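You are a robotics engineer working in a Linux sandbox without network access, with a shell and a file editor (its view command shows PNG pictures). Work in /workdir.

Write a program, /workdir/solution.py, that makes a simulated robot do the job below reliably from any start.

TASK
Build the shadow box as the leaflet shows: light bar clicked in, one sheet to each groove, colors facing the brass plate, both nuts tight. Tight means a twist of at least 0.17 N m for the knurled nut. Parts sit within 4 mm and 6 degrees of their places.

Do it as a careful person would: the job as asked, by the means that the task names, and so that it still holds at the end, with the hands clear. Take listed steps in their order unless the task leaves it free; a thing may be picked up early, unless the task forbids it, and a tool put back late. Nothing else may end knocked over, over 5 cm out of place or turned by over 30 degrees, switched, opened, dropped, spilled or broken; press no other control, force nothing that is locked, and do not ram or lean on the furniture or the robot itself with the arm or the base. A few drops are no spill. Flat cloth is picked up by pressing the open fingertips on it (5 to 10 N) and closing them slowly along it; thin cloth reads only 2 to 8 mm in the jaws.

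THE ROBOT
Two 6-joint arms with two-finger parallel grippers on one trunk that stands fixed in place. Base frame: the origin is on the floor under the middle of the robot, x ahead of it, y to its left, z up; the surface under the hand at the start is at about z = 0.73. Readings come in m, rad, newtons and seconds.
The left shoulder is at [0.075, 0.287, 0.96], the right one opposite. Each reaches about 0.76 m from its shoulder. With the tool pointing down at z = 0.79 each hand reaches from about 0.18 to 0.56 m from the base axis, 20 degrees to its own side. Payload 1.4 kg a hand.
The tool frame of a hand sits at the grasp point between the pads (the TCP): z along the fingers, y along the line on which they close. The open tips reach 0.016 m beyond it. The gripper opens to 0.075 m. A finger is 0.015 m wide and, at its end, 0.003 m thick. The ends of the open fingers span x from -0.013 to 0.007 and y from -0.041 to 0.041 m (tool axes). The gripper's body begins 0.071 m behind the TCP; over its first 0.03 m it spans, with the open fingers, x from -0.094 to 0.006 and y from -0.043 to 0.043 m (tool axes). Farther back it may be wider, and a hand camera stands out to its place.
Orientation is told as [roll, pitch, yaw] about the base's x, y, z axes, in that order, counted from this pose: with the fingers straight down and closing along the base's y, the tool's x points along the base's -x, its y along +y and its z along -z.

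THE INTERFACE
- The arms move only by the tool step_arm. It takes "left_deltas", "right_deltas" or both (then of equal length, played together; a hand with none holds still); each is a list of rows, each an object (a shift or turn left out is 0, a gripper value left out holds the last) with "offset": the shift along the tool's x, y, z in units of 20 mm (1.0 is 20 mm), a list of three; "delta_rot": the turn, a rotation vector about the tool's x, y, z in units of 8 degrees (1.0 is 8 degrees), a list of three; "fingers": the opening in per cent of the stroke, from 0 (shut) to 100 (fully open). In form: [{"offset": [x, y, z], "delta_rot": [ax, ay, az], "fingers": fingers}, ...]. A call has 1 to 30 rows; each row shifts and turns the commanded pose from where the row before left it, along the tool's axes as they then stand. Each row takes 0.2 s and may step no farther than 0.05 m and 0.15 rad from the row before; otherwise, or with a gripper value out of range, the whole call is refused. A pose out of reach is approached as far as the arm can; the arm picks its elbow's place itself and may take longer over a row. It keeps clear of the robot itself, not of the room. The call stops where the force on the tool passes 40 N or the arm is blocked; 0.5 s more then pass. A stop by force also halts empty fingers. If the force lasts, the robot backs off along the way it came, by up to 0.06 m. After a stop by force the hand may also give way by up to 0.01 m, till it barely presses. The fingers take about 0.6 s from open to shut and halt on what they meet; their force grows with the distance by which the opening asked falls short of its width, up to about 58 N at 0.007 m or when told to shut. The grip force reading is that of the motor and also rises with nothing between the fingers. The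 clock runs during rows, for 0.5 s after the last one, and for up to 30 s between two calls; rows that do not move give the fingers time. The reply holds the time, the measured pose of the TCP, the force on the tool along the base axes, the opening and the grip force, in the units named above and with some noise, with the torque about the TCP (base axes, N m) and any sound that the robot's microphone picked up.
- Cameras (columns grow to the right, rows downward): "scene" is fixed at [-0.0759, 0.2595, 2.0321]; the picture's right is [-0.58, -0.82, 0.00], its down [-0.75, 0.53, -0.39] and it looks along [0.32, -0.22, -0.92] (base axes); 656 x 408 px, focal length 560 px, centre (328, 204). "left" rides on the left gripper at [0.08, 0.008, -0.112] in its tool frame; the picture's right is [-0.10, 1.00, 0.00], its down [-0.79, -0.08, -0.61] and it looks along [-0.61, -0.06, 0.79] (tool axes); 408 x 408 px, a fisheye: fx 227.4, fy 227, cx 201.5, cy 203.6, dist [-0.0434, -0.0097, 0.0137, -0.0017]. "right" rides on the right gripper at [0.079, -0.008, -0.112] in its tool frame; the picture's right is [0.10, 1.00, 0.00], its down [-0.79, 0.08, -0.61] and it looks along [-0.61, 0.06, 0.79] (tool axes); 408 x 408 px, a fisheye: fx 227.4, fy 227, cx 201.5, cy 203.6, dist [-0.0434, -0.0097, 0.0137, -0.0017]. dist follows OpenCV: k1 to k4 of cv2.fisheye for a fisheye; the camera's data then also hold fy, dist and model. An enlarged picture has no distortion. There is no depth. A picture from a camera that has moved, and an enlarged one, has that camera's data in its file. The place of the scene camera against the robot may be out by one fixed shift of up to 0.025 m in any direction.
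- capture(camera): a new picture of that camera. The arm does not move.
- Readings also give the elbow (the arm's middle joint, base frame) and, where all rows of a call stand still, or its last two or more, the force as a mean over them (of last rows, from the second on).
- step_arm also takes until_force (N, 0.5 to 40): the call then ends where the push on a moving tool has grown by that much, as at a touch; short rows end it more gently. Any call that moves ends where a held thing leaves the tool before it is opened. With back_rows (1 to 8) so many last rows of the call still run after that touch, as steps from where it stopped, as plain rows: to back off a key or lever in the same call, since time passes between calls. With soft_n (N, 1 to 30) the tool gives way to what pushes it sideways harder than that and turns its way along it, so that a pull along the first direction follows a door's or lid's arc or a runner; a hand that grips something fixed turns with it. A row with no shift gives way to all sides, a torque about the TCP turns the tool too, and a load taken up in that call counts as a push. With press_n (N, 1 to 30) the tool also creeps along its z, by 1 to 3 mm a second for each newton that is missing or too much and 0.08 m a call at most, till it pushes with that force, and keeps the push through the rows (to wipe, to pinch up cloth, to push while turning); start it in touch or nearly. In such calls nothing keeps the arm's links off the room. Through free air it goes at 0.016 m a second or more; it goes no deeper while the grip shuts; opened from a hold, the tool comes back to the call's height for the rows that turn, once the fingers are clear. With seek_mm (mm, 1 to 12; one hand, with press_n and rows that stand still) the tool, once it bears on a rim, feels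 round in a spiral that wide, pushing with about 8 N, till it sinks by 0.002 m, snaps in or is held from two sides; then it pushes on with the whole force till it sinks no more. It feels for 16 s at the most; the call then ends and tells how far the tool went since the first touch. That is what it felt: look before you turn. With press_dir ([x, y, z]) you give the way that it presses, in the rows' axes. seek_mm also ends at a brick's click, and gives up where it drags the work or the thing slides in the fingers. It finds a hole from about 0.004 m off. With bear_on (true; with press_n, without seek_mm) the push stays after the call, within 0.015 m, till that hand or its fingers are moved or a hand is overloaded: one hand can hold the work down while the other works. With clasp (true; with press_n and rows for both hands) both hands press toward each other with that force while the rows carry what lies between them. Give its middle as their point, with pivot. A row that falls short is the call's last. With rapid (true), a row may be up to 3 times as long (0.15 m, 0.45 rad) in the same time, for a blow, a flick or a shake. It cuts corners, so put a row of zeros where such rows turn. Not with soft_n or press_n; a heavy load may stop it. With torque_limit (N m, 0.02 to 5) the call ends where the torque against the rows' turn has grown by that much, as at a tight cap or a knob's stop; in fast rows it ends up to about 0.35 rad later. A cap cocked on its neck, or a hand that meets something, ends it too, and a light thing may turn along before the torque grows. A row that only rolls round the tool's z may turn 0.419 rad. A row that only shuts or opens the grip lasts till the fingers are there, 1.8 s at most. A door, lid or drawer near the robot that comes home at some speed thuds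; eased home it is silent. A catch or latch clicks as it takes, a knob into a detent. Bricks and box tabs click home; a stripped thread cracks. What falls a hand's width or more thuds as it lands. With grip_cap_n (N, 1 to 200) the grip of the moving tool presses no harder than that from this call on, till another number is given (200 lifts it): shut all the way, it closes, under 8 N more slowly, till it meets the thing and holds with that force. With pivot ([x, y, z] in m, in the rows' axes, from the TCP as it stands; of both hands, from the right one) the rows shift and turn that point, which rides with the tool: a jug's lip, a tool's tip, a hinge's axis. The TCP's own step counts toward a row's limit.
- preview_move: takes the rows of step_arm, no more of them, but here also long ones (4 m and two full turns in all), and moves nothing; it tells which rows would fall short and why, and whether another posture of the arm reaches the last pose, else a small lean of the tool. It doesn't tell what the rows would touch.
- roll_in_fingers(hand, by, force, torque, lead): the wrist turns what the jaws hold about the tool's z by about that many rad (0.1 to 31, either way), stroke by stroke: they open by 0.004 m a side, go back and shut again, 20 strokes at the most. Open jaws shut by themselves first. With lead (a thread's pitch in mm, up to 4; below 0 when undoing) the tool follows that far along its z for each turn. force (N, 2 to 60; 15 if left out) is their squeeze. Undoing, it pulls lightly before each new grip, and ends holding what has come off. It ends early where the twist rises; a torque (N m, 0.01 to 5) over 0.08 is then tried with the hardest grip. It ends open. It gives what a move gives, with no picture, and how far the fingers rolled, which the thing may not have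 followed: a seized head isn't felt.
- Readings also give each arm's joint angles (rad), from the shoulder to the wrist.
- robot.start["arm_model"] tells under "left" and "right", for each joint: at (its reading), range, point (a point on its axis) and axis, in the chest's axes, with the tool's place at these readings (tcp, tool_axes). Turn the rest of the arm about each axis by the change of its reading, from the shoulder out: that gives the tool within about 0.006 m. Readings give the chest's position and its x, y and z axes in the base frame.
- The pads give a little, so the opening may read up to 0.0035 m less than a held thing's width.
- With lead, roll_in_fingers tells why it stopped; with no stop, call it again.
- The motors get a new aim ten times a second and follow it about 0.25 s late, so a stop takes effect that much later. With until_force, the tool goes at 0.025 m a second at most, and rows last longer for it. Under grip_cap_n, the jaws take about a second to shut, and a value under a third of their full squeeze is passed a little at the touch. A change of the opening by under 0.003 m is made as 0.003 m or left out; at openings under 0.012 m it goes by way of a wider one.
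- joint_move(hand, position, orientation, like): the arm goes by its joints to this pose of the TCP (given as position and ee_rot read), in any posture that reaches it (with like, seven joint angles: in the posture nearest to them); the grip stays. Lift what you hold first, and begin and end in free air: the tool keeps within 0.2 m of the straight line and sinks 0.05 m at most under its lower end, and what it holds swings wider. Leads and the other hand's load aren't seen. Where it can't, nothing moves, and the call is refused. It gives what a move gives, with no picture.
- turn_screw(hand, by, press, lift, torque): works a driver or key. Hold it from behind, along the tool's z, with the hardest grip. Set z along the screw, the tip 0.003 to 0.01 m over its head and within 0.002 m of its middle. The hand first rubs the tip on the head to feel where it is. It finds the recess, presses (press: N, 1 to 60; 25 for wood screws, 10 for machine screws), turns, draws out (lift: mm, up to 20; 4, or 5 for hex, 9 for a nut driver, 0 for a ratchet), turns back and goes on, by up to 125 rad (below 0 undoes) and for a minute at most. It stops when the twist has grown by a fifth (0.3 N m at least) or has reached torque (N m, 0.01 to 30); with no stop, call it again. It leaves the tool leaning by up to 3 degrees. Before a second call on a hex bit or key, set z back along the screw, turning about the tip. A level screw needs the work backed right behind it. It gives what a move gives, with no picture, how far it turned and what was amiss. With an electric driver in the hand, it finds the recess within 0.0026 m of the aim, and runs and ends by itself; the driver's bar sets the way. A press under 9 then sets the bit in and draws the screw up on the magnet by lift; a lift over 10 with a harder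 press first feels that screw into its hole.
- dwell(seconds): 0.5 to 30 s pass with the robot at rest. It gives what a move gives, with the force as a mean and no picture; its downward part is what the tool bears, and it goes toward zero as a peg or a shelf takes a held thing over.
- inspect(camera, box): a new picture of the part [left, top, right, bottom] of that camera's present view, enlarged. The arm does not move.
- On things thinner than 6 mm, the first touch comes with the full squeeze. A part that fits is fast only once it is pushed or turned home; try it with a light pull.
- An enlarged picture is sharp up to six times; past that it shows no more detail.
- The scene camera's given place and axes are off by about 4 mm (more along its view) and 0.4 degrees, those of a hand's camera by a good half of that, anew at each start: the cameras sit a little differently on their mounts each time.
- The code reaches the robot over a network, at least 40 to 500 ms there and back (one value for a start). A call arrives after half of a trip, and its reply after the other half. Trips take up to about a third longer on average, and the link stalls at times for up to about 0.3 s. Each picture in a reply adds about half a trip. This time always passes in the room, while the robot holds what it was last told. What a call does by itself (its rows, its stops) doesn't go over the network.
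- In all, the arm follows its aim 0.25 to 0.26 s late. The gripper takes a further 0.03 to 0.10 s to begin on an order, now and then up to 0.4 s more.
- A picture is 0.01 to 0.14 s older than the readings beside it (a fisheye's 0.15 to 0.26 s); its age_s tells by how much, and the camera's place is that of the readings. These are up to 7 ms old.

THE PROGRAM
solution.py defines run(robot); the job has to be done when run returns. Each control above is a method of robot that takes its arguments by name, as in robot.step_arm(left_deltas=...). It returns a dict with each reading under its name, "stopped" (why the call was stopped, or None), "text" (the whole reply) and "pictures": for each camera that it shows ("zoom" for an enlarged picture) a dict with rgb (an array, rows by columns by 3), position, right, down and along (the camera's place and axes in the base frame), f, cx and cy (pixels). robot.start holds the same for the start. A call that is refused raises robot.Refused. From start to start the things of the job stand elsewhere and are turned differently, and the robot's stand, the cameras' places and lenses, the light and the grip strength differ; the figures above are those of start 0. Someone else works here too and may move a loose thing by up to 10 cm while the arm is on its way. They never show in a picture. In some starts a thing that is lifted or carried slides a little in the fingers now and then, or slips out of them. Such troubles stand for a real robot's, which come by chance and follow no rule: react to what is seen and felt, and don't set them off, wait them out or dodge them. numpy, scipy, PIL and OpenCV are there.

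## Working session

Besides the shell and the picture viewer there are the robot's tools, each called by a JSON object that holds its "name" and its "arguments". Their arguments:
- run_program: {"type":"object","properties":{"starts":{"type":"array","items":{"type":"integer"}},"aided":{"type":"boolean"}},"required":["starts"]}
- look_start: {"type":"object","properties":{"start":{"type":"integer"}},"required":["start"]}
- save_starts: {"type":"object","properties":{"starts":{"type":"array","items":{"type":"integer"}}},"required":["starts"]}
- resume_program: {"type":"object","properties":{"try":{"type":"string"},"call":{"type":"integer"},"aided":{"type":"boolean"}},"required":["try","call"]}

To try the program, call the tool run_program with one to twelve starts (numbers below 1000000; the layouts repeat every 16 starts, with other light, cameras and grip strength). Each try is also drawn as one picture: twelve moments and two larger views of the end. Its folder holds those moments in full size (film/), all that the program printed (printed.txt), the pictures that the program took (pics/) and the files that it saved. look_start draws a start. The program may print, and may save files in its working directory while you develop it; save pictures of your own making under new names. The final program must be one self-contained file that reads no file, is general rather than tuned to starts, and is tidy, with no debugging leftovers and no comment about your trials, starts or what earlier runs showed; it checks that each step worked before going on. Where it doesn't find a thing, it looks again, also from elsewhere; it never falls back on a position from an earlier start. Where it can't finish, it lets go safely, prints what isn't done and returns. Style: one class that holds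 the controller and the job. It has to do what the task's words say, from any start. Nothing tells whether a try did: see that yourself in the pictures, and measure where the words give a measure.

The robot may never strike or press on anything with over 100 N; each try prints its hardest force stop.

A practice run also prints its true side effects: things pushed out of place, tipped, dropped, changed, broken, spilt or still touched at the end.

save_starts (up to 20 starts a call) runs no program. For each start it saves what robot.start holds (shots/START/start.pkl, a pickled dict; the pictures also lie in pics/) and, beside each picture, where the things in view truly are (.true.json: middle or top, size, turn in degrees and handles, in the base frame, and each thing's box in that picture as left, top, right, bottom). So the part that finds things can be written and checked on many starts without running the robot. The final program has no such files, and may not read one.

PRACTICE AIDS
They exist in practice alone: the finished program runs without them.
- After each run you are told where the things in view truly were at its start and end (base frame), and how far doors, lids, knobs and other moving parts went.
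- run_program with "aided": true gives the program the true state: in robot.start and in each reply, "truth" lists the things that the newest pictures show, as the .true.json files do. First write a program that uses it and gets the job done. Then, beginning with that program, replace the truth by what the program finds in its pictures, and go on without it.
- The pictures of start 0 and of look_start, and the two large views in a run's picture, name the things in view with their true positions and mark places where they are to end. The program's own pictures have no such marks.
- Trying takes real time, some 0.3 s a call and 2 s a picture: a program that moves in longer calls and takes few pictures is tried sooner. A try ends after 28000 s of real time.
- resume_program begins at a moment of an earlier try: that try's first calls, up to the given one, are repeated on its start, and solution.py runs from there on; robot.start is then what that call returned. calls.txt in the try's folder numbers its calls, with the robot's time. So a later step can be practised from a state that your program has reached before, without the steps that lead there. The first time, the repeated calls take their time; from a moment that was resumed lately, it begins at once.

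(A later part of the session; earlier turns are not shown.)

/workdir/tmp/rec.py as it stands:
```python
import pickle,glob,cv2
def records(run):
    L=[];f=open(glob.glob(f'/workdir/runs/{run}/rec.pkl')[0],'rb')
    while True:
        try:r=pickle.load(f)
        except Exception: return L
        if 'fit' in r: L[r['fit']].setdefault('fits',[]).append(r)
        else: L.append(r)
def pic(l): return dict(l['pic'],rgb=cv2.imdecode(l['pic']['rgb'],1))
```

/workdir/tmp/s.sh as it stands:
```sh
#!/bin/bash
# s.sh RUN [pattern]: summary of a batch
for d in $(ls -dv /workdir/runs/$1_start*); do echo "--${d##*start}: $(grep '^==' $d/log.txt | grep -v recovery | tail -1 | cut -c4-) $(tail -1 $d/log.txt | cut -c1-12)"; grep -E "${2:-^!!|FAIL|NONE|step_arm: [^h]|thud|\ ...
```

{"name": "run_program", "arguments": {"starts": [64,65,66,67,68,69], "aided": true}}

```text
start 64: the program ran to its end; ended at 1256 s after 746 calls; force stops 0; side effects: none; picture: runs/059_start64/film.png
truly, at the start (base frame, m): shadow box plinth middle [0.324, -0.066, 0.813], turned -170.0 degrees; grooved side middle [0.235, 0.145, 0.801], turned -90.0 degrees; grooved side middle [0.385, 0.145, 0.801], turned -90.0 degrees; rabbit paper-cut middle [0.312, 0.278, 0.791], turned -90.0 degrees; cat paper-cut middle [0.436, 0.278, 0.791], turned -90.0 degrees; squirrel paper-cut middle [0.188, 0.278, 0.791], turned -90.0 degrees; fir paper-cut middle [0.374, 0.278, 0.791], turned -90.0 degrees; moon paper-cut middle [0.249, 0.278, 0.791], turned -90.0 degrees; front pane middle [0.385, -0.33, 0.791], turned -92.0 degrees; back board middle [0.433, -0.332, 0.791], turned -92.0 degrees; shadow box lid middle [0.222, -0.324, 0.753], turned -92.0 degrees; light bar middle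 [0.329, -0.328, 0.744], turned -92.0 degrees; knurled nut middle [0.333, -0.227, 0.742], turned 88.0 degrees; knurled nut middle [0.326, -0.429, 0.742], turned 88.0 degrees; woodwork tray middle [0.305, -0.327, 0.742], turned -92.0 degrees; paper-cut tray middle [0.31, 0.24, 0.742], turned -90.0 degrees
truly, at the end (base frame, m): shadow box plinth middle [0.294, -0.024, 0.813], turned -89.0 degrees; grooved side middle [0.293, 0.054, 0.805], turned -89.0 degrees; grooved side middle [0.296, -0.102, 0.805], turned 91.0 degrees; rabbit paper-cut middle [0.34, 0.274, 0.791], turned -88.0 degrees; cat paper-cut middle [0.465, 0.278, 0.791], turned -88.0 degrees; squirrel paper-cut middle [0.211, 0.27, 0.791], turned -88.0 degrees; fir paper-cut middle [0.4, 0.276, 0.791], turned -88.0 degrees; moon paper-cut middle [0.276, 0.272, 0.791], turned -88.0 degrees; front pane middle [0.385, -0.33, 0.791], turned -92.0 degrees; back board middle [0.337, -0.021, 0.813], turned -89.0 degrees; shadow box lid middle [0.222, -0.324, 0.753], turned -92.0 degrees; light bar middle [0.329, -0.023, 0.762], turned 91.0 degrees; knurled nut middle [0.333, -0.227, 0.742], turned 88.0 degrees; knurled nut middle [0.326, -0.429, 0.742], turned 88.0 degrees; woodwork tray middle [0.305, -0.327, 0.742], turned -92.0 degrees; paper-cut tray middle [0.339, 0.236, 0.742], turned -88.0 degrees
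Setback: the light bar does not go in.
Setback: the light bar does not go in.
Setback: the light bar does not go in.
Setback: the left arm has stopped: out of reach.
Setback: the left arm has stopped: out of reach.
Setback: the moon is not where it was.
Setback: the fingers have missed the moon.
Setback: the moon is not where it was.
Not done: slide in the moon, slide in the fir, slide in the squirrel, slide in the cat, slide in the rabbit, slide in the front pane.

start 65: the program ran to its end; ended at 852 s after 554 calls; force stops 0; side effects: none; picture: runs/059_start65/film.png
truly, at the start (base frame, m): shadow box plinth middle [0.403, -0.03, 0.813], turned 25.0 degrees; grooved side middle [0.332, 0.209, 0.801], turned -87.0 degrees; grooved side middle [0.482, 0.217, 0.801], turned -87.0 degrees; rabbit paper-cut middle [0.402, 0.346, 0.791], turned -87.0 degrees; cat paper-cut middle [0.526, 0.353, 0.791], turned -87.0 degrees; squirrel paper-cut middle [0.278, 0.339, 0.791], turned -87.0 degrees; fir paper-cut middle [0.464, 0.349, 0.791], turned -87.0 degrees; moon paper-cut middle [0.339, 0.343, 0.791], turned -87.0 degrees; front pane middle [0.487, -0.3, 0.791], turned -90.0 degrees; back board middle [0.537, -0.3, 0.791], turned -90.0 degrees; shadow box lid middle [0.327, -0.3, 0.753], turned -90.0 degrees; light bar middle [0.434, -0.3, 0.744], turned -90.0 degrees; knurled nut middle [0.473, -0.186, 0.742], turned -141.0 degrees; knurled nut middle [0.434, -0.401, 0.742], turned 90.0 degrees; woodwork tray middle [0.41, -0.3, 0.742], turned -90.0 degrees; paper-cut tray middle [0.402, 0.308, 0.742], turned -87.0 degrees
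truly, at the end (base frame, m): shadow box plinth middle [0.289, 0.005, 0.813], turned -89.0 degrees; grooved side middle [0.287, 0.083, 0.805], turned -89.0 degrees; grooved side middle [0.29, -0.073, 0.805], turned 91.0 degrees; rabbit paper-cut middle [0.411, 0.377, 0.791], turned -80.0 degrees; cat paper-cut middle [0.536, 0.398, 0.791], turned -81.0 degrees; squirrel paper-cut middle [0.29, 0.357, 0.791], turned -80.0 degrees; fir paper-cut middle [0.47, 0.392, 0.791], turned -80.0 degrees; moon paper-cut middle [0.316, 0.005, 0.813], turned -89.0 degrees; front pane middle [0.487, -0.3, 0.791], turned -90.0 degrees; shadow box lid middle [0.327, -0.3, 0.753], turned -90.0 degrees; knurled nut middle [0.473, -0.186, 0.742], turned -141.0 degrees; knurled nut middle [0.434, -0.401, 0.742], turned 90.0 degrees; paper-cut tray middle [0.419, 0.34, 0.742], turned -80.0 degrees; woodwork tray middle [0.41, -0.3, 0.742], turned -90.0 degrees
Setback: the left arm has stopped: out of reach.
Setback: the fir is not where it was.
Setback: the fir is not where it was.
Setback: something holds the left arm back.
Setback: something holds the left arm back.
Not done: slide in the fir, slide in the squirrel, slide in the cat, slide in the rabbit, slide in the front pane.

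start 66: the program ran to its end; ended at 1312 s after 779 calls; force stops 0; side effects: none; picture: runs/059_start66/film.png
truly, at the start (base frame, m): shadow box plinth middle [0.332, -0.071, 0.813], turned -37.0 degrees; grooved side middle [0.285, 0.146, 0.801], turned -90.0 degrees; grooved side middle [0.435, 0.145, 0.801], turned -90.0 degrees; rabbit paper-cut middle [0.362, 0.278, 0.791], turned -90.0 degrees; cat paper-cut middle [0.486, 0.278, 0.791], turned -90.0 degrees; squirrel paper-cut middle [0.239, 0.279, 0.791], turned -90.0 degrees; fir paper-cut middle [0.423, 0.278, 0.791], turned -90.0 degrees; moon paper-cut middle [0.299, 0.278, 0.791], turned -90.0 degrees; front pane middle [0.431, -0.354, 0.791], turned -89.0 degrees; back board middle [0.481, -0.353, 0.791], turned -89.0 degrees; shadow box lid middle [0.272, -0.356, 0.753], turned -89.0 degrees; light bar middle [0.379, -0.355, 0.744], turned -89.0 degrees; knurled nut middle [0.44, -0.239, 0.742], turned 106.0 degrees; knurled nut middle [0.373, -0.256, 0.742], turned -40.0 degrees; woodwork tray middle [0.355, -0.355, 0.742], turned -89.0 degrees; paper-cut tray middle [0.36, 0.24, 0.742], turned -90.0 degrees
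truly, at the end (base frame, m): shadow box plinth middle [0.285, -0.035, 0.813], turned -92.0 degrees; grooved side middle [0.288, 0.043, 0.805], turned -92.0 degrees; grooved side middle [0.282, -0.113, 0.805], turned 87.0 degrees; rabbit paper-cut middle [0.257, -0.034, 0.813], turned -92.0 degrees; cat paper-cut middle [0.271, -0.036, 0.813], turned -92.0 degrees; squirrel paper-cut middle [0.285, -0.035, 0.813], turned -92.0 degrees; fir paper-cut middle [0.299, -0.036, 0.813], turned -92.0 degrees; moon paper-cut middle [0.313, -0.039, 0.813], turned -92.0 degrees; front pane middle [0.606, -0.507, 0.731], turned -8.0 degrees; back board middle [0.327, -0.037, 0.813], turned -92.0 degrees; shadow box lid middle [0.271, -0.36, 0.753], turned -90.0 degrees; knurled nut middle [0.442, -0.248, 0.742], turned 105.0 degrees; knurled nut middle [0.375, -0.262, 0.742], turned -41.0 degrees; woodwork tray middle [0.354, -0.361, 0.742], turned -90.0 degrees; paper-cut tray middle [0.36, 0.24, 0.742], turned -90.0 degrees
Setback: the right arm has stopped: out of reach.
Setback: something is in the left arm's way.
Setback: the back board is not where it was.
Setback: the left arm has stopped: out of reach.
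Setback: the right arm has stopped: out of reach.
Setback: the right arm does not reach there.
Setback: something holds the right arm back.
Setback: the front pane is not where it was.
Setback: the fingers do not get round the front pane.
Not done: slide in the front pane.

start 67: the program ran to its end; ended at 956 s after 786 calls; force stops 0; side effects: none; picture: runs/059_start67/film.png
truly, at the start (base frame, m): shadow box plinth middle [0.367, -0.042, 0.813], turned 25.0 degrees; grooved side middle [0.335, 0.145, 0.801], turned -90.0 degrees; grooved side middle [0.485, 0.145, 0.801], turned -90.0 degrees; rabbit paper-cut middle [0.412, 0.278, 0.791], turned -90.0 degrees; cat paper-cut middle [0.536, 0.278, 0.791], turned -90.0 degrees; squirrel paper-cut middle [0.288, 0.278, 0.791], turned -90.0 degrees; fir paper-cut middle [0.474, 0.278, 0.791], turned -90.0 degrees; moon paper-cut middle [0.349, 0.278, 0.791], turned -90.0 degrees; front pane middle [0.489, -0.35, 0.791], turned -90.0 degrees; back board middle [0.539, -0.35, 0.791], turned -90.0 degrees; shadow box lid middle [0.327, -0.35, 0.753], turned -90.0 degrees; light bar middle [0.434, -0.35, 0.744], turned -90.0 degrees; knurled nut middle [0.503, -0.236, 0.742], turned -97.0 degrees; knurled nut middle [0.434, -0.451, 0.742], turned 90.0 degrees; paper-cut tray middle [0.41, 0.24, 0.742], turned -90.0 degrees; woodwork tray middle [0.41, -0.35, 0.742], turned -90.0 degrees
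truly, at the end (base frame, m): shadow box plinth middle [0.289, -0.034, 0.813], turned -90.0 degrees; grooved side middle [0.289, 0.044, 0.805], turned -90.0 degrees; grooved side middle [0.289, -0.112, 0.805], turned 90.0 degrees; rabbit paper-cut middle [0.412, 0.278, 0.791], turned -90.0 degrees; cat paper-cut middle [0.536, 0.278, 0.791], turned -90.0 degrees; squirrel paper-cut middle [0.285, 0.274, 0.791], turned -90.0 degrees; fir paper-cut middle [0.303, -0.035, 0.813], turned -90.0 degrees; moon paper-cut middle [0.317, -0.035, 0.813], turned -90.0 degrees; front pane middle [0.488, -0.35, 0.791], turned -90.0 degrees; back board middle [0.331, -0.032, 0.813], turned -90.0 degrees; shadow box lid middle [0.327, -0.35, 0.753], turned -90.0 degrees; knurled nut middle [0.503, -0.236, 0.742], turned -97.0 degrees; knurled nut middle [0.434, -0.451, 0.742], turned 90.0 degrees; woodwork tray middle [0.41, -0.35, 0.742], turned -90.0 degrees; paper-cut tray middle [0.41, 0.24, 0.742], turned -90.0 degrees
Setback: the left arm has stopped: stopped in row 5 (left hand): the held thing left the tool; the commanded pose is now the measured one.
Setback: the right arm has stopped: out of reach.
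Setback: the left arm has stopped: out of reach.
Setback: the fingers do not get round the squirrel.
Setback: the squirrel is not where it was.
Setback: the left arm does not reach there.
Setback: the squirrel is not where it was.
Not done: slide in the squirrel, slide in the cat, slide in the rabbit, slide in the front pane.

start 68: the program ran to its end; ended at 989 s after 606 calls; force stops 0; side effects: none; picture: runs/059_start68/film.png
truly, at the start (base frame, m): shadow box plinth middle [0.405, 0.001, 0.813], turned 42.0 degrees; grooved side middle [0.385, 0.195, 0.801], turned -90.0 degrees; grooved side middle [0.535, 0.195, 0.801], turned -90.0 degrees; rabbit paper-cut middle [0.462, 0.328, 0.791], turned -90.0 degrees; cat paper-cut middle [0.586, 0.328, 0.791], turned -90.0 degrees; squirrel paper-cut middle [0.338, 0.328, 0.791], turned -90.0 degrees; fir paper-cut middle [0.524, 0.328, 0.791], turned -90.0 degrees; moon paper-cut middle [0.399, 0.328, 0.791], turned -90.0 degrees; front pane middle [0.536, -0.3, 0.791], turned -90.0 degrees; back board middle [0.586, -0.3, 0.791], turned -90.0 degrees; shadow box lid middle [0.377, -0.3, 0.753], turned -90.0 degrees; light bar middle [0.484, -0.3, 0.744], turned -90.0 degrees; knurled nut middle [0.499, -0.186, 0.742], turned -105.0 degrees; knurled nut middle [0.484, -0.401, 0.742], turned 90.0 degrees; woodwork tray middle [0.46, -0.3, 0.742], turned -90.0 degrees; paper-cut tray middle [0.46, 0.29, 0.742], turned -90.0 degrees
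truly, at the end (base frame, m): shadow box plinth middle [0.329, -0.004, 0.813], turned -90.0 degrees; grooved side middle [0.33, 0.074, 0.805], turned -90.0 degrees; grooved side middle [0.329, -0.082, 0.805], turned 90.0 degrees; rabbit paper-cut middle [0.382, 0.331, 0.791], turned -91.0 degrees; cat paper-cut middle [0.509, 0.328, 0.791], turned -91.0 degrees; squirrel paper-cut middle [0.264, 0.334, 0.791], turned -91.0 degrees; fir paper-cut middle [0.414, 0.331, 0.798], turned -91.0 degrees; moon paper-cut middle [0.357, -0.005, 0.813], turned -90.0 degrees; front pane middle [0.465, -0.298, 0.791], turned -89.0 degrees; back board middle [0.371, -0.006, 0.813], turned -90.0 degrees; shadow box lid middle [0.306, -0.3, 0.753], turned -89.0 degrees; knurled nut middle [0.426, -0.184, 0.742], turned -104.0 degrees; knurled nut middle [0.414, -0.399, 0.742], turned 91.0 degrees; paper-cut tray middle [0.384, 0.293, 0.742], turned -91.0 degrees; woodwork tray middle [0.389, -0.299, 0.742], turned -89.0 degrees
Setback: the right arm has stopped: stopped in row 5 (right hand): the held thing left the tool; the commanded pose is now the measured one.
Setback: the left arm has stopped: out of reach.
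Setback: the fir is not where it was.
Setback: the fir is not where it was.
Setback: something holds the left arm back.
Setback: the fir is not where it was.
Not done: slide in the fir, slide in the squirrel, slide in the cat, slide in the rabbit, slide in the front pane.

start 69: the program ran to its end; ended at 1225 s after 692 calls; force stops 0; side effects: none; picture: runs/059_start69/film.png
truly, at the start (base frame, m): shadow box plinth middle [0.32, -0.131, 0.813], turned -32.0 degrees; grooved side middle [0.285, 0.095, 0.801], turned -90.0 degrees; grooved side middle [0.435, 0.095, 0.801], turned -90.0 degrees; rabbit paper-cut middle [0.362, 0.228, 0.791], turned -90.0 degrees; cat paper-cut middle [0.486, 0.228, 0.791], turned -90.0 degrees; squirrel paper-cut middle [0.238, 0.228, 0.791], turned -90.0 degrees; fir paper-cut middle [0.424, 0.228, 0.791], turned -90.0 degrees; moon paper-cut middle [0.299, 0.228, 0.791], turned -90.0 degrees; front pane middle [0.436, -0.4, 0.791], turned -90.0 degrees; back board middle [0.486, -0.4, 0.791], turned -90.0 degrees; shadow box lid middle [0.277, -0.4, 0.753], turned -90.0 degrees; light bar middle [0.384, -0.4, 0.744], turned -90.0 degrees; knurled nut middle [0.384, -0.299, 0.742], turned 90.0 degrees; knurled nut middle [0.375, -0.514, 0.742], turned 14.0 degrees; woodwork tray middle [0.36, -0.4, 0.742], turned -90.0 degrees; paper-cut tray middle [0.36, 0.19, 0.742], turned -90.0 degrees
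truly, at the end (base frame, m): shadow box plinth middle [0.275, -0.082, 0.813], turned -91.0 degrees; grooved side middle [0.276, -0.004, 0.805], turned -91.0 degrees; grooved side middle [0.274, -0.16, 0.805], turned 89.0 degrees; rabbit paper-cut middle [0.396, 0.252, 0.791], turned -89.0 degrees; cat paper-cut middle [0.261, -0.082, 0.813], turned -91.0 degrees; squirrel paper-cut middle [0.275, -0.083, 0.813], turned -91.0 degrees; fir paper-cut middle [0.289, -0.081, 0.813], turned -91.0 degrees; moon paper-cut middle [0.303, -0.081, 0.813], turned -91.0 degrees; front pane middle [0.436, -0.4, 0.791], turned -90.0 degrees; back board middle [0.318, -0.081, 0.813], turned -91.0 degrees; shadow box lid middle [0.277, -0.4, 0.753], turned -90.0 degrees; knurled nut middle [0.384, -0.299, 0.742], turned 90.0 degrees; knurled nut middle [0.375, -0.514, 0.742], turned 14.0 degrees; woodwork tray middle [0.36, -0.4, 0.742], turned -90.0 degrees; paper-cut tray middle [0.399, 0.211, 0.742], turned -89.0 degrees
Setback: the left arm has stopped: out of reach.
Setback: the left arm has stopped: out of reach.
Setback: something holds the left arm back.
Setback: the rabbit is not where it was.
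Setback: the rabbit is not where it was.
Setback: the rabbit is not where it was.
Setback: the left arm does not reach there.
Setback: the rabbit is not where it was.
Not done: slide in the rabbit, slide in the front pane.
```

```bash
cd /workdir; N=34 W=150 tmp/s.sh 059 '^!!|^@@|DROPPED|pick\[.*(board|moon|fir|squirrel|cat|rabbit|pane)|\?\?' | sed -E 's/( [01]\.[0-9]{2}){8,}.*//' | cut -c1-140
```

```text
--64: slide in the back board: checkpoint 500 t=928 cpu=69 end t=1256
@@ drops {'fir': [8], 'cat': [4], 'moon': [3]}
!! light bar: the light bar does not go in @fit_bar>enter
 ?? model off: left nut [17. 9. 0.] cat [63. 5. 0.] front pane [-34. 9. 0.] lid [14. 7. -0.] rabbit [-123. 6. 0.] right nut [13. 9. 0.] back
!! light bar: the light bar does not go in @fit_bar>enter
 ?? model off: left nut [17. 8. -0.] cat [63. 5. 0.] front pane [-34. 9. 0.] lid [15. 7. -0.] rabbit [-123. 6. 0.] right nut [14. 9. 0.] bac
!! light bar: the light bar does not go in @fit_bar>enter
 ?? model off: left nut [17. 8. -0.] cat [63. 5. 0.] front pane [-34. 9. 0.] lid [15. 7. -0.] rabbit [-123. 6. 0.] right nut [14. 9. 0.] bac
 #511 DROPPED
!! moon: the left arm has stopped: out of reach @fit_sheet>take>rise>glide>play>play
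 ?? model off: left nut [19. 8. -0.] front pane [17. 6. -0.] lid [15. 6. -0.] right nut [13. 9. -0.] moon [-34. 2. -48.] wood tray [15. 6. -
 pick[154] left moon at [165. 291. 751.] 90
!! moon: the left arm has stopped: out of reach @fit_sheet>take>set_right>take_up>take_hold>glide>play>play
 ?? model off: left nut [19. 8. -0.] front pane [17. 6. -0.] lid [15. 6. -0.] right nut [13. 9. -0.] moon [-28. -0. 18.] wood tray [15. 6. -
!! moon: the moon is not where it was @fit_sheet>take>set_right>take_up>take_hold
 ?? model off: left nut [19. 8. -0.] front pane [17. 6. -0.] lid [15. 6. -0.] right nut [13. 9. -0.] moon [-12. -1. 21.] wood tray [15. 6. -
 pick[199] left moon at [167. 291. 752.] 90
!! moon: the fingers have missed the moon @fit_sheet>take>set_right>take_up>take_hold
 ?? model off: left nut [19. 8. -0.] front pane [17. 6. -0.] lid [15. 5. -0.] right nut [13. 9. -0.] moon [-9. -19. -16.] wood tray [15. 5. 
 pick[271] left moon at [167. 285. 748.] 90
!! moon: the moon is not where it was @fit_sheet>take>set_right>take_up>take_hold
 ?? model off: left nut [19. 8. -0.] front pane [17. 6. -0.] lid [15. 5. -0.] right nut [13. 9. -0.] moon [-2. -14. -9.] wood tray [15. 5. -
--65: slide in the moon: checkpoint 307 t=558 cpu=64 end t=852
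@@ drops {'rabbit': [8], 'front pane': [6], 'fir': [6]}
 #317 DROPPED
!! fir: the left arm has stopped: out of reach @fit_sheet>take>rise>glide>play>play
 ?? model off: fir [-12. 2. -82.]
 pick[131] left fir at [455. 361. 752.] 92
!! fir: the fir is not where it was @fit_sheet>take>set_right>take_up>take_hold
 ?? model off: fir [-108. -16. -11.]
 pick[175] left fir at [452. 362. 752.] 92
!! fir: the fir is not where it was @fit_sheet>take>set_right>take_up>take_hold
 ?? model off: fir [-95. -13. -7.]
 pick[237] left fir at [447. 438. 749.] 2
!! fir: something holds the left arm back @fit_sheet>take>set_right>take_up>take_hold>travel>swing>play>play
 ?? model off: fir [17. 24. -14.]
!! fir: something holds the left arm back @fit_sheet>take>set_right>take_up>take_hold>travel>swing>play>play
 ?? model off: cat [9. 47. -0.] squirrel [14. 17. -0.] fir [31. 62. -14.] rabbit [12. 32. -0.] paper tray [15. 31. -0.]
--66: slide in the rabbit: checkpoint 584 t=1080 cpu=150 end t=1312
@@ drops {'back board': [5], 'front pane': [7], 'squirrel': [4]}
 #238 DROPPED
!! back board: the right arm has stopped: out of reach @fit_sheet>take>rise>glide>play>play
 ?? model off: back board [-31. -4. -77.]
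 pick[91] right back board at [486. -346. 752.] -88
!! back board: something is in the left arm's way @fit_sheet>take>set_right>pass_on>take_hold>travel
 ?? model off: back board [-51. 16. -22.]
!! back board: the back board is not where it was @fit_sheet>take>set_right>pass_on>take_hold
 ?? model off: back board [-41. 33. -15.]
 #452 DROPPED
!! squirrel: the left arm has stopped: out of reach @fit_sheet>take>rise>glide>play>play
 ?? model off: squirrel [62. -2. -57.]
 pick[184] left squirrel at [344. 286. 755.] -89
 #595 DROPPED
!! front pane: the right arm has stopped: out of reach @fit_sheet>take>rise>glide>play>play
 ?? model off: front pane [-3. -15. -111.]
 pick[234] right front pane NONE
 pick[294] right front pane at [447. -399. 768.] -89
!! front pane: the right arm does not reach there @fit_sheet>take>set_right>take_up>take_hold>glide>posture
 ?? model off: front pane [-37. 35. -47.]
!! front pane: something holds the right arm back @fit_sheet>take>set_right>take_up>take_hold>travel>swing>play>play
 ?? model off: front pane [-21. 86. -47.]
!! front pane: the front pane is not where it was @fit_sheet>take>set_right>take_up>take_hold
 ?? model off: front pane [139. -110. -52.]
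 pick[354] right front pane at [614. -448. 728.] -7
!! front pane: the fingers do not get round the front pane @fit_sheet>take>set_right>take_up
 ?? model off: front pane [-9. -60. 2.]
--67: slide in the fir: checkpoint 549 t=708 cpu=114 end t=956
@@ drops {'back board': [6], 'front pane': [4], 'squirrel': [5]}
!! left side: the left arm has stopped: stopped in row 5 (left hand): the held thing left the tool @fit_side>take_to>take>rise>glide>play>pl
 ?? model off: cat [64. 10. 0.] left nut [8. 13. -0.] moon [63. 8. 0.] right nut [12. 12. -0.] front pane [-40. 11. -0.] left side [12. 5. -
 #341 DROPPED
!! back board: the right arm has stopped: out of reach @fit_sheet>take>rise>glide>play>play
 ?? model off: left nut [8. 13. -0.] right nut [11. 12. -0.] back board [10. 11. -42.] lid [10. 10. -0.]
 pick[166] right back board NONE
 pick[214] right back board at [529. -363. 736.] -91
 #559 DROPPED
!! squirrel: the left arm has stopped: out of reach @fit_sheet>take>rise>glide>play>play
 ?? model off: left nut [8. 13. -0.] right nut [11. 12. -0.] squirrel [2. 0. -88.] lid [9. 10. -0.]
 pick[305] left squirrel at [287. 289. 737.] 89
!! squirrel: the fingers do not get round the squirrel @fit_sheet>take>set_right>take_up
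 ?? model off: left nut [8. 13. -0.] right nut [11. 12. -0.] squirrel [-112. -14. -0.] lid [9. 10. -0.]
 pick[387] left squirrel at [458. 289. 752.] -90
!! squirrel: the squirrel is not where it was @fit_sheet>take>set_right>take_up>take_hold
 ?? model off: left nut [8. 13. -0.] right nut [11. 12. -0.] squirrel [-168. -14. -16.]
 pick[448] left squirrel at [344. 367. 755.] -1
!! squirrel: the left arm does not reach there @fit_sheet>take>set_right>take_up>take_hold>glide>posture
 ?? model off: left nut [8. 13. -0.] right nut [11. 12. -0.] squirrel [-43. -93. -14.]
!! squirrel: the squirrel is not where it was @fit_sheet>take>set_right>take_up>take_hold
 ?? model off: left nut [8. 13. -0.] right nut [11. 12. -0.] squirrel [-46. -92. -12.]
--68: slide in the moon: checkpoint 347 t=658 cpu=53 end t=989
@@ drops {'rabbit': [3], 'fir': [4], 'cat': [3]}
!! back board: the right arm has stopped: stopped in row 5 (right hand): the held thing left the tool @fit_sheet>take>rise>glide>play>play
 ?? model off: fir [-17. -5. 0.] rabbit [-15. -4. 0.] moon [-17. -2. -0.] cat [-15. -5. -0.] front pane [-26. -3. -0.] lid [-23. 1. -0.] squ
 pick[97] right back board at [540. -297. 735.] -89 0.81 0.20 0.09 0.31 0.06 ev 88
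 #357 DROPPED
!! fir: the left arm has stopped: out of reach @fit_sheet>take>rise>glide>play>play
 ?? model off: fir [-53. -3. -64.] rabbit [-20. -5. 0.] moon [-22. -3. 1.] cat [-15. -6. -0.] paper tray [-18. -4. 0.] front pane [-26. -4. 
 pick[178] left fir at [479. 334. 736.] -90
!! fir: the fir is not where it was @fit_sheet>take>set_right>take_up>take_hold
 ?? model off: fir [-54. -6. 17.] rabbit [-20. -5. 0.] moon [-22. -3. 1.] cat [-15. -6. -0.] paper tray [-18. -4. 0.] front pane [-26. -4. -
 pick[225] left fir at [477. 349. 753.] -90
!! fir: the fir is not where it was @fit_sheet>take>set_right>take_up>take_hold
 ?? model off: fir [-52. -25. 0.] rabbit [-21. -6. 0.] moon [-22. -3. 1.] cat [-16. -6. -0.] paper tray [-18. -5. 0.] front pane [-26. -4. -
 pick[307] left fir at [480. 350. 750.] -90
!! fir: something holds the left arm back @fit_sheet>take>set_right>take_up>take_hold>travel>swing>play>play
 ?? model off: fir [-54. -29. 0.] rabbit [-24. -6. 0.] moon [-22. -3. 1.] cat [-18. -6. -0.] paper tray [-21. -5. -0.] front pane [-26. -4. 
!! fir: the fir is not where it was @fit_sheet>take>set_right>take_up>take_hold
 ?? model off: fir [-59. -20. 2.] rabbit [-32. -4. 0.] moon [-22. -3. 1.] cat [-26. -6. -0.] paper tray [-29. -3. -0.] front pane [-26. -4. 
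--69: slide in the cat: checkpoint 510 t=975 cpu=100 end t=1225
@@ drops {'fir': [6], 'moon': [5], 'front pane': [8]}
 #262 DROPPED
!! moon: the left arm has stopped: out of reach @fit_sheet>take>rise>glide>play>play
 ?? model off: moon [28. 0. -69.]
 pick[91] left moon at [303. 229. 754.] -90 0.29 0.80 0.58 0.45 0.46 ev 55
 #336 DROPPED
!! fir: the left arm has stopped: out of reach @fit_sheet>take>rise>glide>play>play
 ?? model off: fir [25. 4. -82.]
 pick[113] left fir at [426. 231. 753.] -88
!! cat: something holds the left arm back @fit_sheet>take>rise>glide>play>play
 ?? model off: paper tray [35. 13. 0.] rabbit [19. 10. 43.]
!! rabbit: the rabbit is not where it was @fit_sheet>take>take_hold
 ?? model off: paper tray [33. 21. 0.] rabbit [30. 24. -0.]
!! rabbit: the rabbit is not where it was @fit_sheet>take>take_hold
 pick[214] left rabbit at [480. 340. 752.] 2
!! rabbit: the rabbit is not where it was @fit_sheet>take>set_right>take_up>take_hold
 ?? model off: rabbit [-87. 25. -17.]
 pick[304] left rabbit at [467. 262. 738.] 91
!! rabbit: the left arm does not reach there @fit_sheet>take>set_right>take_up>take_hold>glide>posture
 ?? model off: rabbit [-171. -18. -92.]
!! rabbit: the rabbit is not where it was @fit_sheet>take>set_right>take_up>take_hold
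 ?? model off: rabbit [-171. -18. -92.]
```

```bash
cd /workdir; L=runs/059_start64/log.txt; grep -n "^==\|^!!" $L | head -8 | cut -c1-100; awk '/turn the plinth: check/{f=1} f' $L | grep -v "grip" | head -64 | cut -c1-190
```

```text
77:== find the parts: checkpoint 71 t=106 cpu=13
131:== turn the plinth: checkpoint 97 t=148 cpu=15
329:!! light bar: the light bar does not go in @fit_bar>enter
331:== before recovery (): checkpoint 171 t=298 cpu=25
516:!! light bar: the light bar does not go in @fit_bar>enter
518:== before recovery (): checkpoint 238 t=420 cpu=29
703:!! light bar: the light bar does not go in @fit_bar>enter
705:== before recovery (): checkpoint 305 t=541 cpu=33
== turn the plinth: checkpoint 97 t=148 cpu=15
   #98 step_arm: head pan, tilt: [-0.204, 1.056]
   #99 step_arm: head pan, tilt: [-0.204, 1.056]
   #100 step_arm: head pan, tilt: [-0.204, 1.056]
 move#100 right rows 38 at [ 317 -316  797] lag [ 1.  -0.4  1.6 -0.  -0.2  0.1] F [-0.3  0.3  1.4] Tz 0.04 gap 21.8
 see[44] right q0.77 n211 s2.2 light bar [-8.4  2.9  1.8] [-0.08  0.06  0.26] 
   #102 step_arm: head pan, tilt: [-0.204, 1.056]
 move#102 right rows 8 at [ 313 -325  783] lag [ 1.1 -1.4  0.4 -0.1 -0.3 -0.4] F [-0.2  1.   0.6] Tz -0.07 gap 21.8
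 see[45] right q0.79 n279 s1.8 light bar [-1.6  0.4  0.2] [ 0.06 -0.06 -0.27] 
   #104 step_arm: head pan, tilt: [-0.204, 1.056]
 move#104 right rows 8 at [ 312 -326  761] lag [-0.1 -0.4 -0.   0.1  0.1  0.2] F [-0.7  0.4  1.4] Tz 0.02 gap 21.8
   #105 step_arm: head pan, tilt: [-0.204, 1.056]
   #106 step_arm: head pan, tilt: [-0.204, 1.056]
 move#106 right rows 1 at [ 312 -325  761] lag [ 0.2  0.9  0.3 -0.   0.   0.1] F [ 0.2 -1.  -0.3] Tz 0.00 gap 7.8
   #107 step_arm: head pan, tilt: [-0.204, 1.056]
   truth#107 light bar [ 328 -328  783  -92    1]
 move#107 right rows 8 at [ 311 -324  800] lag [-0.7  0.6 -1.1  0.2  0.5  0.1] F [-0.3 -0.4 -1.6] Tz 0.01 gap 7.8
   #108 step_arm: head pan, tilt: [-0.204, 1.056]
   truth#108 light bar [ 371 -140  840   45    0]
   #109 step_arm: head pan, tilt: [-0.204, 1.056]
   truth#109 light bar [332 -36 801  90   0]
 move#109 right rows 37 at [321 -46 817] lag [ 1.4  2.2  0.3  0.1 -0.4 -0.2] F [-0.8 -1.5 -0.5] Tz 0.02 gap 7.8
   #110 step_arm: head pan, tilt: [-0.204, 1.056]
 watch left False 41
 see[46] right q0.74/0.60/0.74/0.72 n341 s0.8 light bar [0.4 0.1 0.3] [ 0.06 -0.24  0.18]; plinth [-1.1 -0.9  0.2] [-0.04  0.1   0.07] 0.74/229 0.85/112
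      rel [-1.   2.5 40. ] [ 0.54 -0.29  0.01]
   #112 step_arm: head pan, tilt: [-0.204, 1.056]
   truth#112 light bar [330 -37 772  91   0]
 move#112 right rows 7 at [319 -49 788] lag [ 0.1 -0.7 -0.9 -0.1 -0.1 -0.3] F [-0.3  1.   0.7] Tz 0.00 gap 7.8
 see[47] right q0.75 n350 s0.8 light bar [ 0.2 -0.1  0.2] [-0.11 -0.17  0.  ]; plinth [-0.4  0.2  0.1] [ 0.1   0.01 -0.18] 0.76/221 0.80/129
      rel [ 1.3 -0.  11.6] [-0.17 -0.26 -0.11]
   #114 step_arm: head pan, tilt: [-0.204, 1.056]
 move#114 right rows 4 at [318 -48 783] lag [-1.2 -0.9 -0.6 -0.4  0.2  0.1] F [ 0.3 -0.9  0.6] Tz 0.01 gap 7.8
   off light bar [ 1.1 -1.3 -0.8] [-0.22 -0.43  0.07]
   #115 step_arm: head pan, tilt: [-0.204, 1.056]
   truth#115 light bar [329 -38 766  91   0]
 move#115 right rows 8 at [318 -49 781] lag [-1.1 -1.   7.5 -0.5  0.2  0. ] F [-0.4 -0.3  5.5] Tz -0.04 gap 7.8
   off light bar [ 1.3 -1.2  4.9] [-0.22 -0.55  0.01]
   #116 step_arm: head pan, tilt: [-0.204, 1.056]
 move#116 right rows 3 at [320 -49 783] lag [ 0.4 -1.8 -0.5 -0.4  0.2 -0.2] F [ 0.7  2.  -0.5] Tz 0.00 gap 7.8
   off light bar [ 2.   0.4 -0.6] [-0.17 -0.43 -0.22]
   off light bar [2.  0.4 6.9] [-0.17 -0.43 -0.22]
   #117 step_arm: head pan, tilt: [-0.204, 1.056]
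 move#117 right rows 3 at [319 -46 786] lag [-0.4  1.3  1.9  0.5 -0.2  0.1] F [0.6 1.8 0.3] Tz -0.01 gap 7.8
   off light bar [-1.5 -0.4  2.1] [0.2  0.52 0.14]
   #118 step_arm: head pan, tilt: [-0.204, 1.056]
 move#118 right rows 8 at [318 -47 782] lag [-1.1  0.2  7.9  0.1  0.1  0.2] F [-1.2 -0.6  5.5] Tz -0.02 gap 7.8
   off light bar [-0.2 -1.2  5.5] [-0.1   0.14  0.16]
   #119 step_arm: head pan, tilt: [-0.204, 1.056]
   truth#119 light bar [330 -36 772  91   1]
 move#119 right rows 5 at [321 -48 789] lag [ 1.6 -0.8  0.4  0.1 -0.1 -0.2] F [-1.   0.4 -1.9] Tz 0.02 gap 7.8
 see[48] right q0.75/0.75/0.74/0.75 n338 s1.0 light bar [ 0.1 -0.   0. ] [-0.06 -0.07 -0.  ]; plinth [0.9 1.2 0.3] [-0.04  0.11 -0.08] 0.75/221 0.89/117
      rel [-0.2  0.5 12.6] [ 0.06 -0.1  -0.17]
   #121 step_arm: head pan, tilt: [-0.204, 1.056]
 move#121 right rows 4 at [321 -48 785] lag [ 0.6  0.7  1.2  0.2 -0.2  0.2] F [0.2 0.2 0.9] Tz 0.01 gap 7.8
   off light bar [-0.8  0.6  1.3] [0.16 0.22 0.22]
   #122 step_arm: head pan, tilt: [-0.204, 1.056]
 move#122 right rows 8 at [321 -48 782] lag [ 0.3  0.8  7.8  0.1 -0.   0.2] F [-0.7  1.4  6.5] Tz -0.05 gap 7.8
   off light bar [-0.8  0.3  5.3] [0.05 0.11 0.22]
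   #123 step_arm: head pan, tilt: [-0.204, 1.056]
 move#123 right rows 3 at [321 -49 784] lag [ 0.4 -0.7  0.3 -0.1 -0.   0.1] F [ 0.3  0.8 -0.3] Tz 0.01 gap 7.8
   off light bar [0.8 0.4 0.2] [ 0.04 -0.12  0.06]
   #124 step_arm: head pan, tilt: [-0.204, 1.056]
 move#124 right rows 8 at [321 -48 782] lag [ 0.3  0.5  7.8  0.  -0.2 -0.1] F [-0.8  0.5  5.1] Tz -0.01 gap 7.8
```

```bash
cd /workdir; grep -c "head pan" runs/059_start*/log.txt runs/053_start*/log.txt | tr '\n' ' '; L=runs/059_start64/log.txt; grep -v "head pan" $L | sed -n 1,60p | grep -E "pick|see|front" | cut -c1-200;  grep -v "head pan" $L | awk '/checkpoint 305/{f=1} f' | grep -E "see|rel|watch" | head -8 | cut -c1-200; python3 tmp/w.py 3 1.3 059_64=44:47,22:23
```

```text
runs/059_start64/log.txt:433 runs/059_start65/log.txt:0 runs/059_start66/log.txt:0 runs/059_start67/log.txt:0 runs/059_start68/log.txt:0 runs/059_start69/log.txt:0 runs/053_start49/log.txt:0 runs/053_start50/log.txt:0 runs/053_start51/log.txt:0 runs/053_start52/log.txt:0 runs/053_start53/log.txt:0 runs/053_start54/log.txt:0 runs/053_start55/log.txt:0 runs/053_start56/log.txt:0 runs/053_start58/log.txt:0 runs/053_start59/log.txt:0 runs/053_start61/log.txt:0 runs/053_start62/log.txt:0  see[0] left q0.94 n86 s0.9 left [0. 0. 0.] [-0.  0. -0.] 
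 see[1] right q0.92 n89 s1.7 right [0. 0. 0.] [ 0. -0. -0.] 
 pick[4] right plinth at [302. -61. 730.] -171 0.11 0.85 ev 157
 see[8] right q0.83 n381 s1.0 plinth [-0.1 -0.  -0.1] [-0.02 -0.01 -0.01] 
 see[12] right q0.83 n354 s0.3 plinth [ 0.  -0.   0.1] [-0.   -0.02 -0.01] 
 see[16] left q0.82 n395 s0.9 plinth [ 0.1 -0.1  0. ] [ 0.01 -0.09 -0.03] 
 see[20] left q0.82 n326 s0.5 plinth [ 0.1  0.  -0. ] [-0.05 -0.02  0.01] 
 pick[23] left paper tray at [314. 236. 730.] -91 0.15 0.84 ev 231
 pick[26] right wood tray at [ 293. -335.  730.] -93 0.17 0.85 ev 186
 pick[29] right lid at [ 209. -331.  735.] 87 0.23 0.80 ev 82
 pick[31] right light bar at [ 315. -337.  735.] 87 0.89 ev 118
 pick[34] right right nut at [ 322. -237.  735.] 120 0.06 0.78 0.19 ev 36
 pick[39] right left nut at [ 310. -438.  735.] 64 0.05 0.17 0.85 ev 33
 front[40] plinth -172.0 182/0.90 141/0.74
 see[41] right q0.87 n219 s1.0 plinth [ 1.5 -1.5  1. ] [-0.02  0.05 -0.17] 
 see[42] right q0.88 n302 s1.1 plinth [-0.  -0.7  0.3] [-0.04  0.08  0.09] 
 watch left True -45
 see[73] left q0.58/0.58/0.46/0.53/0.58/0.58/0.56/0.10/0.07/0.10/0.11/0.09 n584 s2.1 light bar [-4.3  0.3 -2.9] [-0.02  0.14  0.01]; plinth [-4.   0.6 -2. ] [-0.06  0.14  0.04] 0.58/275 0.89/309
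      rel [-1.7  1.5 40.5] [ 0.22  0.25 -0.09]
 see[74] right q0.72/0.73 n344 s0.4 light bar [-0.1 -0.  -0.2] [ 0.02 -0.04  0.06]; plinth [ 0.2 -0.1 -0.3] [ 0.01 -0.13 -0.04] 0.74/217 0.85/127
      rel [-1.8  1.5 40.6] [0.23 0.34 0.01]
 see[75] left q0.62/0.61/0.55/0.61/0.66/0.62/0.52/0.44/0.08/0.14/0.08/0.14 n526 s2.5 light bar [0.8 1.6 1.1] [ 0.37  0.04 -0.17]; plinth [ 1.   0.9 -0.7] [ 0.01 -0.07 -0.31] 0.66/244 0.77/282
      rel [-1.5  0.2 15.5] [0.42 0.33 0.4 ]
 see[76] right q0.75/0.74 n328 s2.2 light bar [ 0.2 -0.2 -0.4] [-0.19 -0.09 -0.  ]; plinth [-0.2 -0.6  0. ] [0.04 0.07 0.2 ] 0.75/218 0.77/110
```

View /workdir/tmp/m.png

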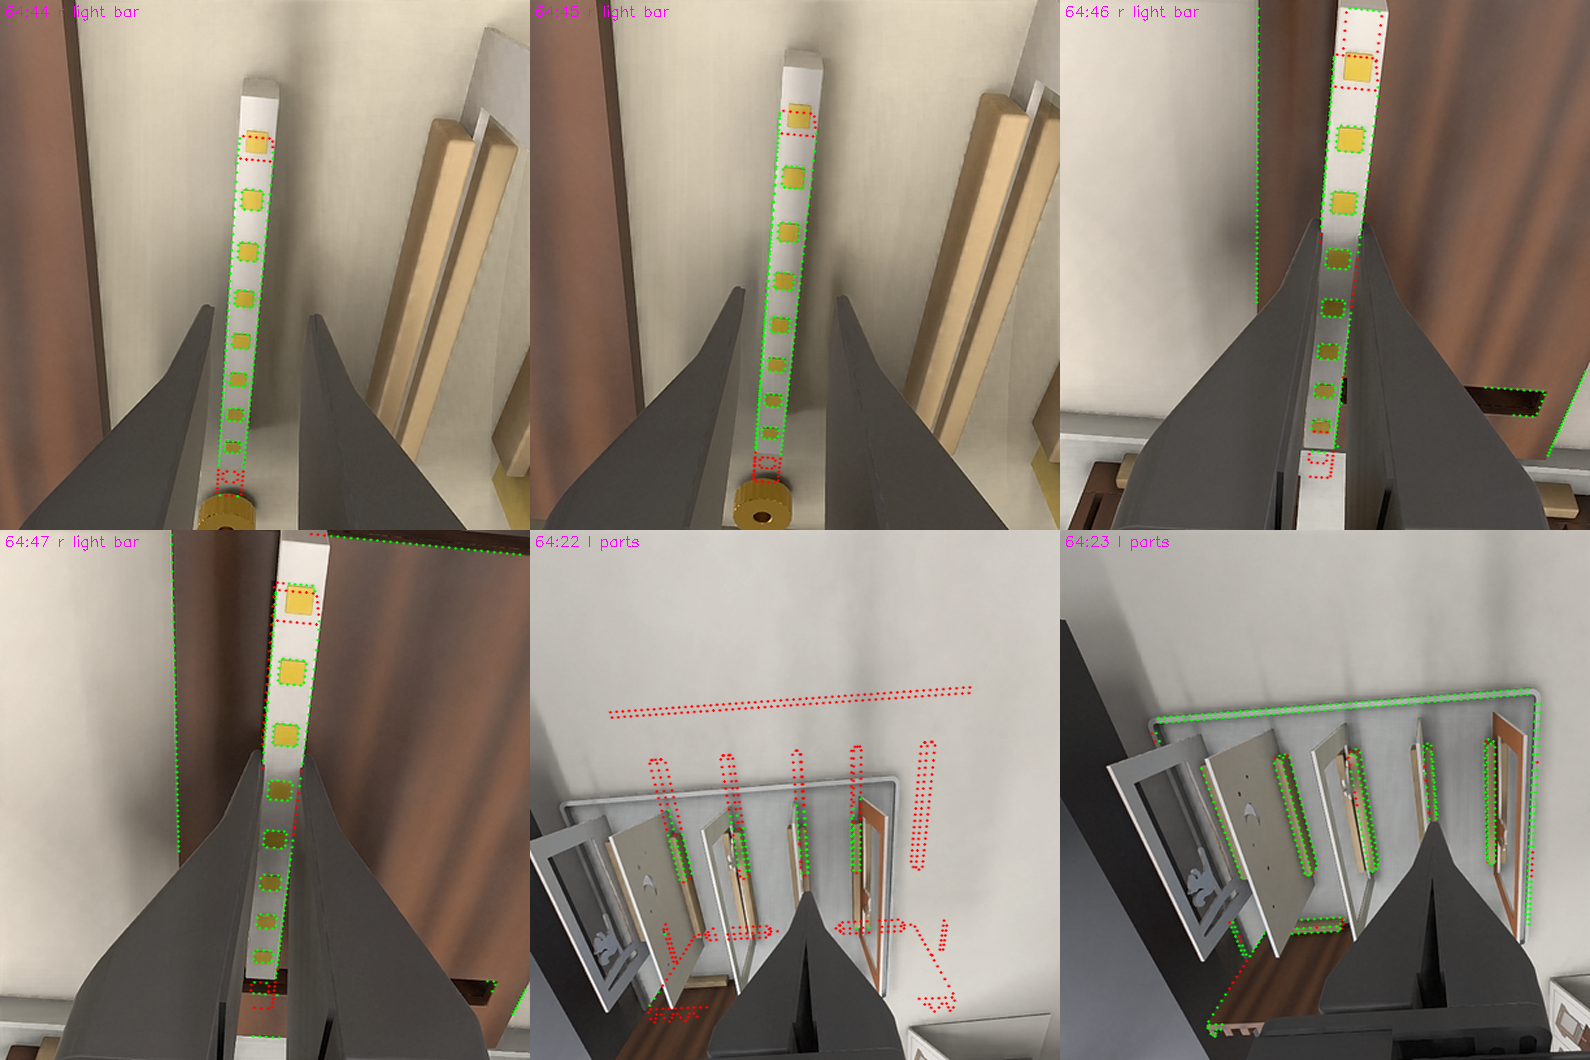

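```bash
cd /workdir; grep -l "head pan" runs/*/log.txt; grep "head pan" runs/059_start64/log.txt | sed 's/.*head/head/' | sort | uniq -c | sort -rn | head -3; cat runs/059_start64/pics/$(ls runs/059_start64/pics | grep scene.json | head -1); echo; cat runs/059_start65/pics/$(ls runs/059_start65/pics | grep scene.json | head -1)
```

```text
runs/059_start64/log.txt
    432 head pan, tilt: [-0.204, 1.056]
      1 head pan, tilt: [-0.204, 1.056] | heard: snap
{"position": [0.0314, -0.016, 1.4662], "right": [-0.2021, -0.9794, 0.0], "down": [-0.8521, 0.1758, -0.493], "along": [0.4828, -0.0996, -0.87], "f": 245.0, "cx": 328.0, "cy": 204.0, "age_s": 0.041}
{"position": [-0.331, 1.0359, 2.0988], "right": [-0.8041, -0.5945, 0.0], "down": [-0.4153, 0.5618, -0.7155], "along": [0.4254, -0.5754, -0.6986], "f": 560.5, "cx": 328.0, "cy": 204.0, "age_s": 0.091}
```

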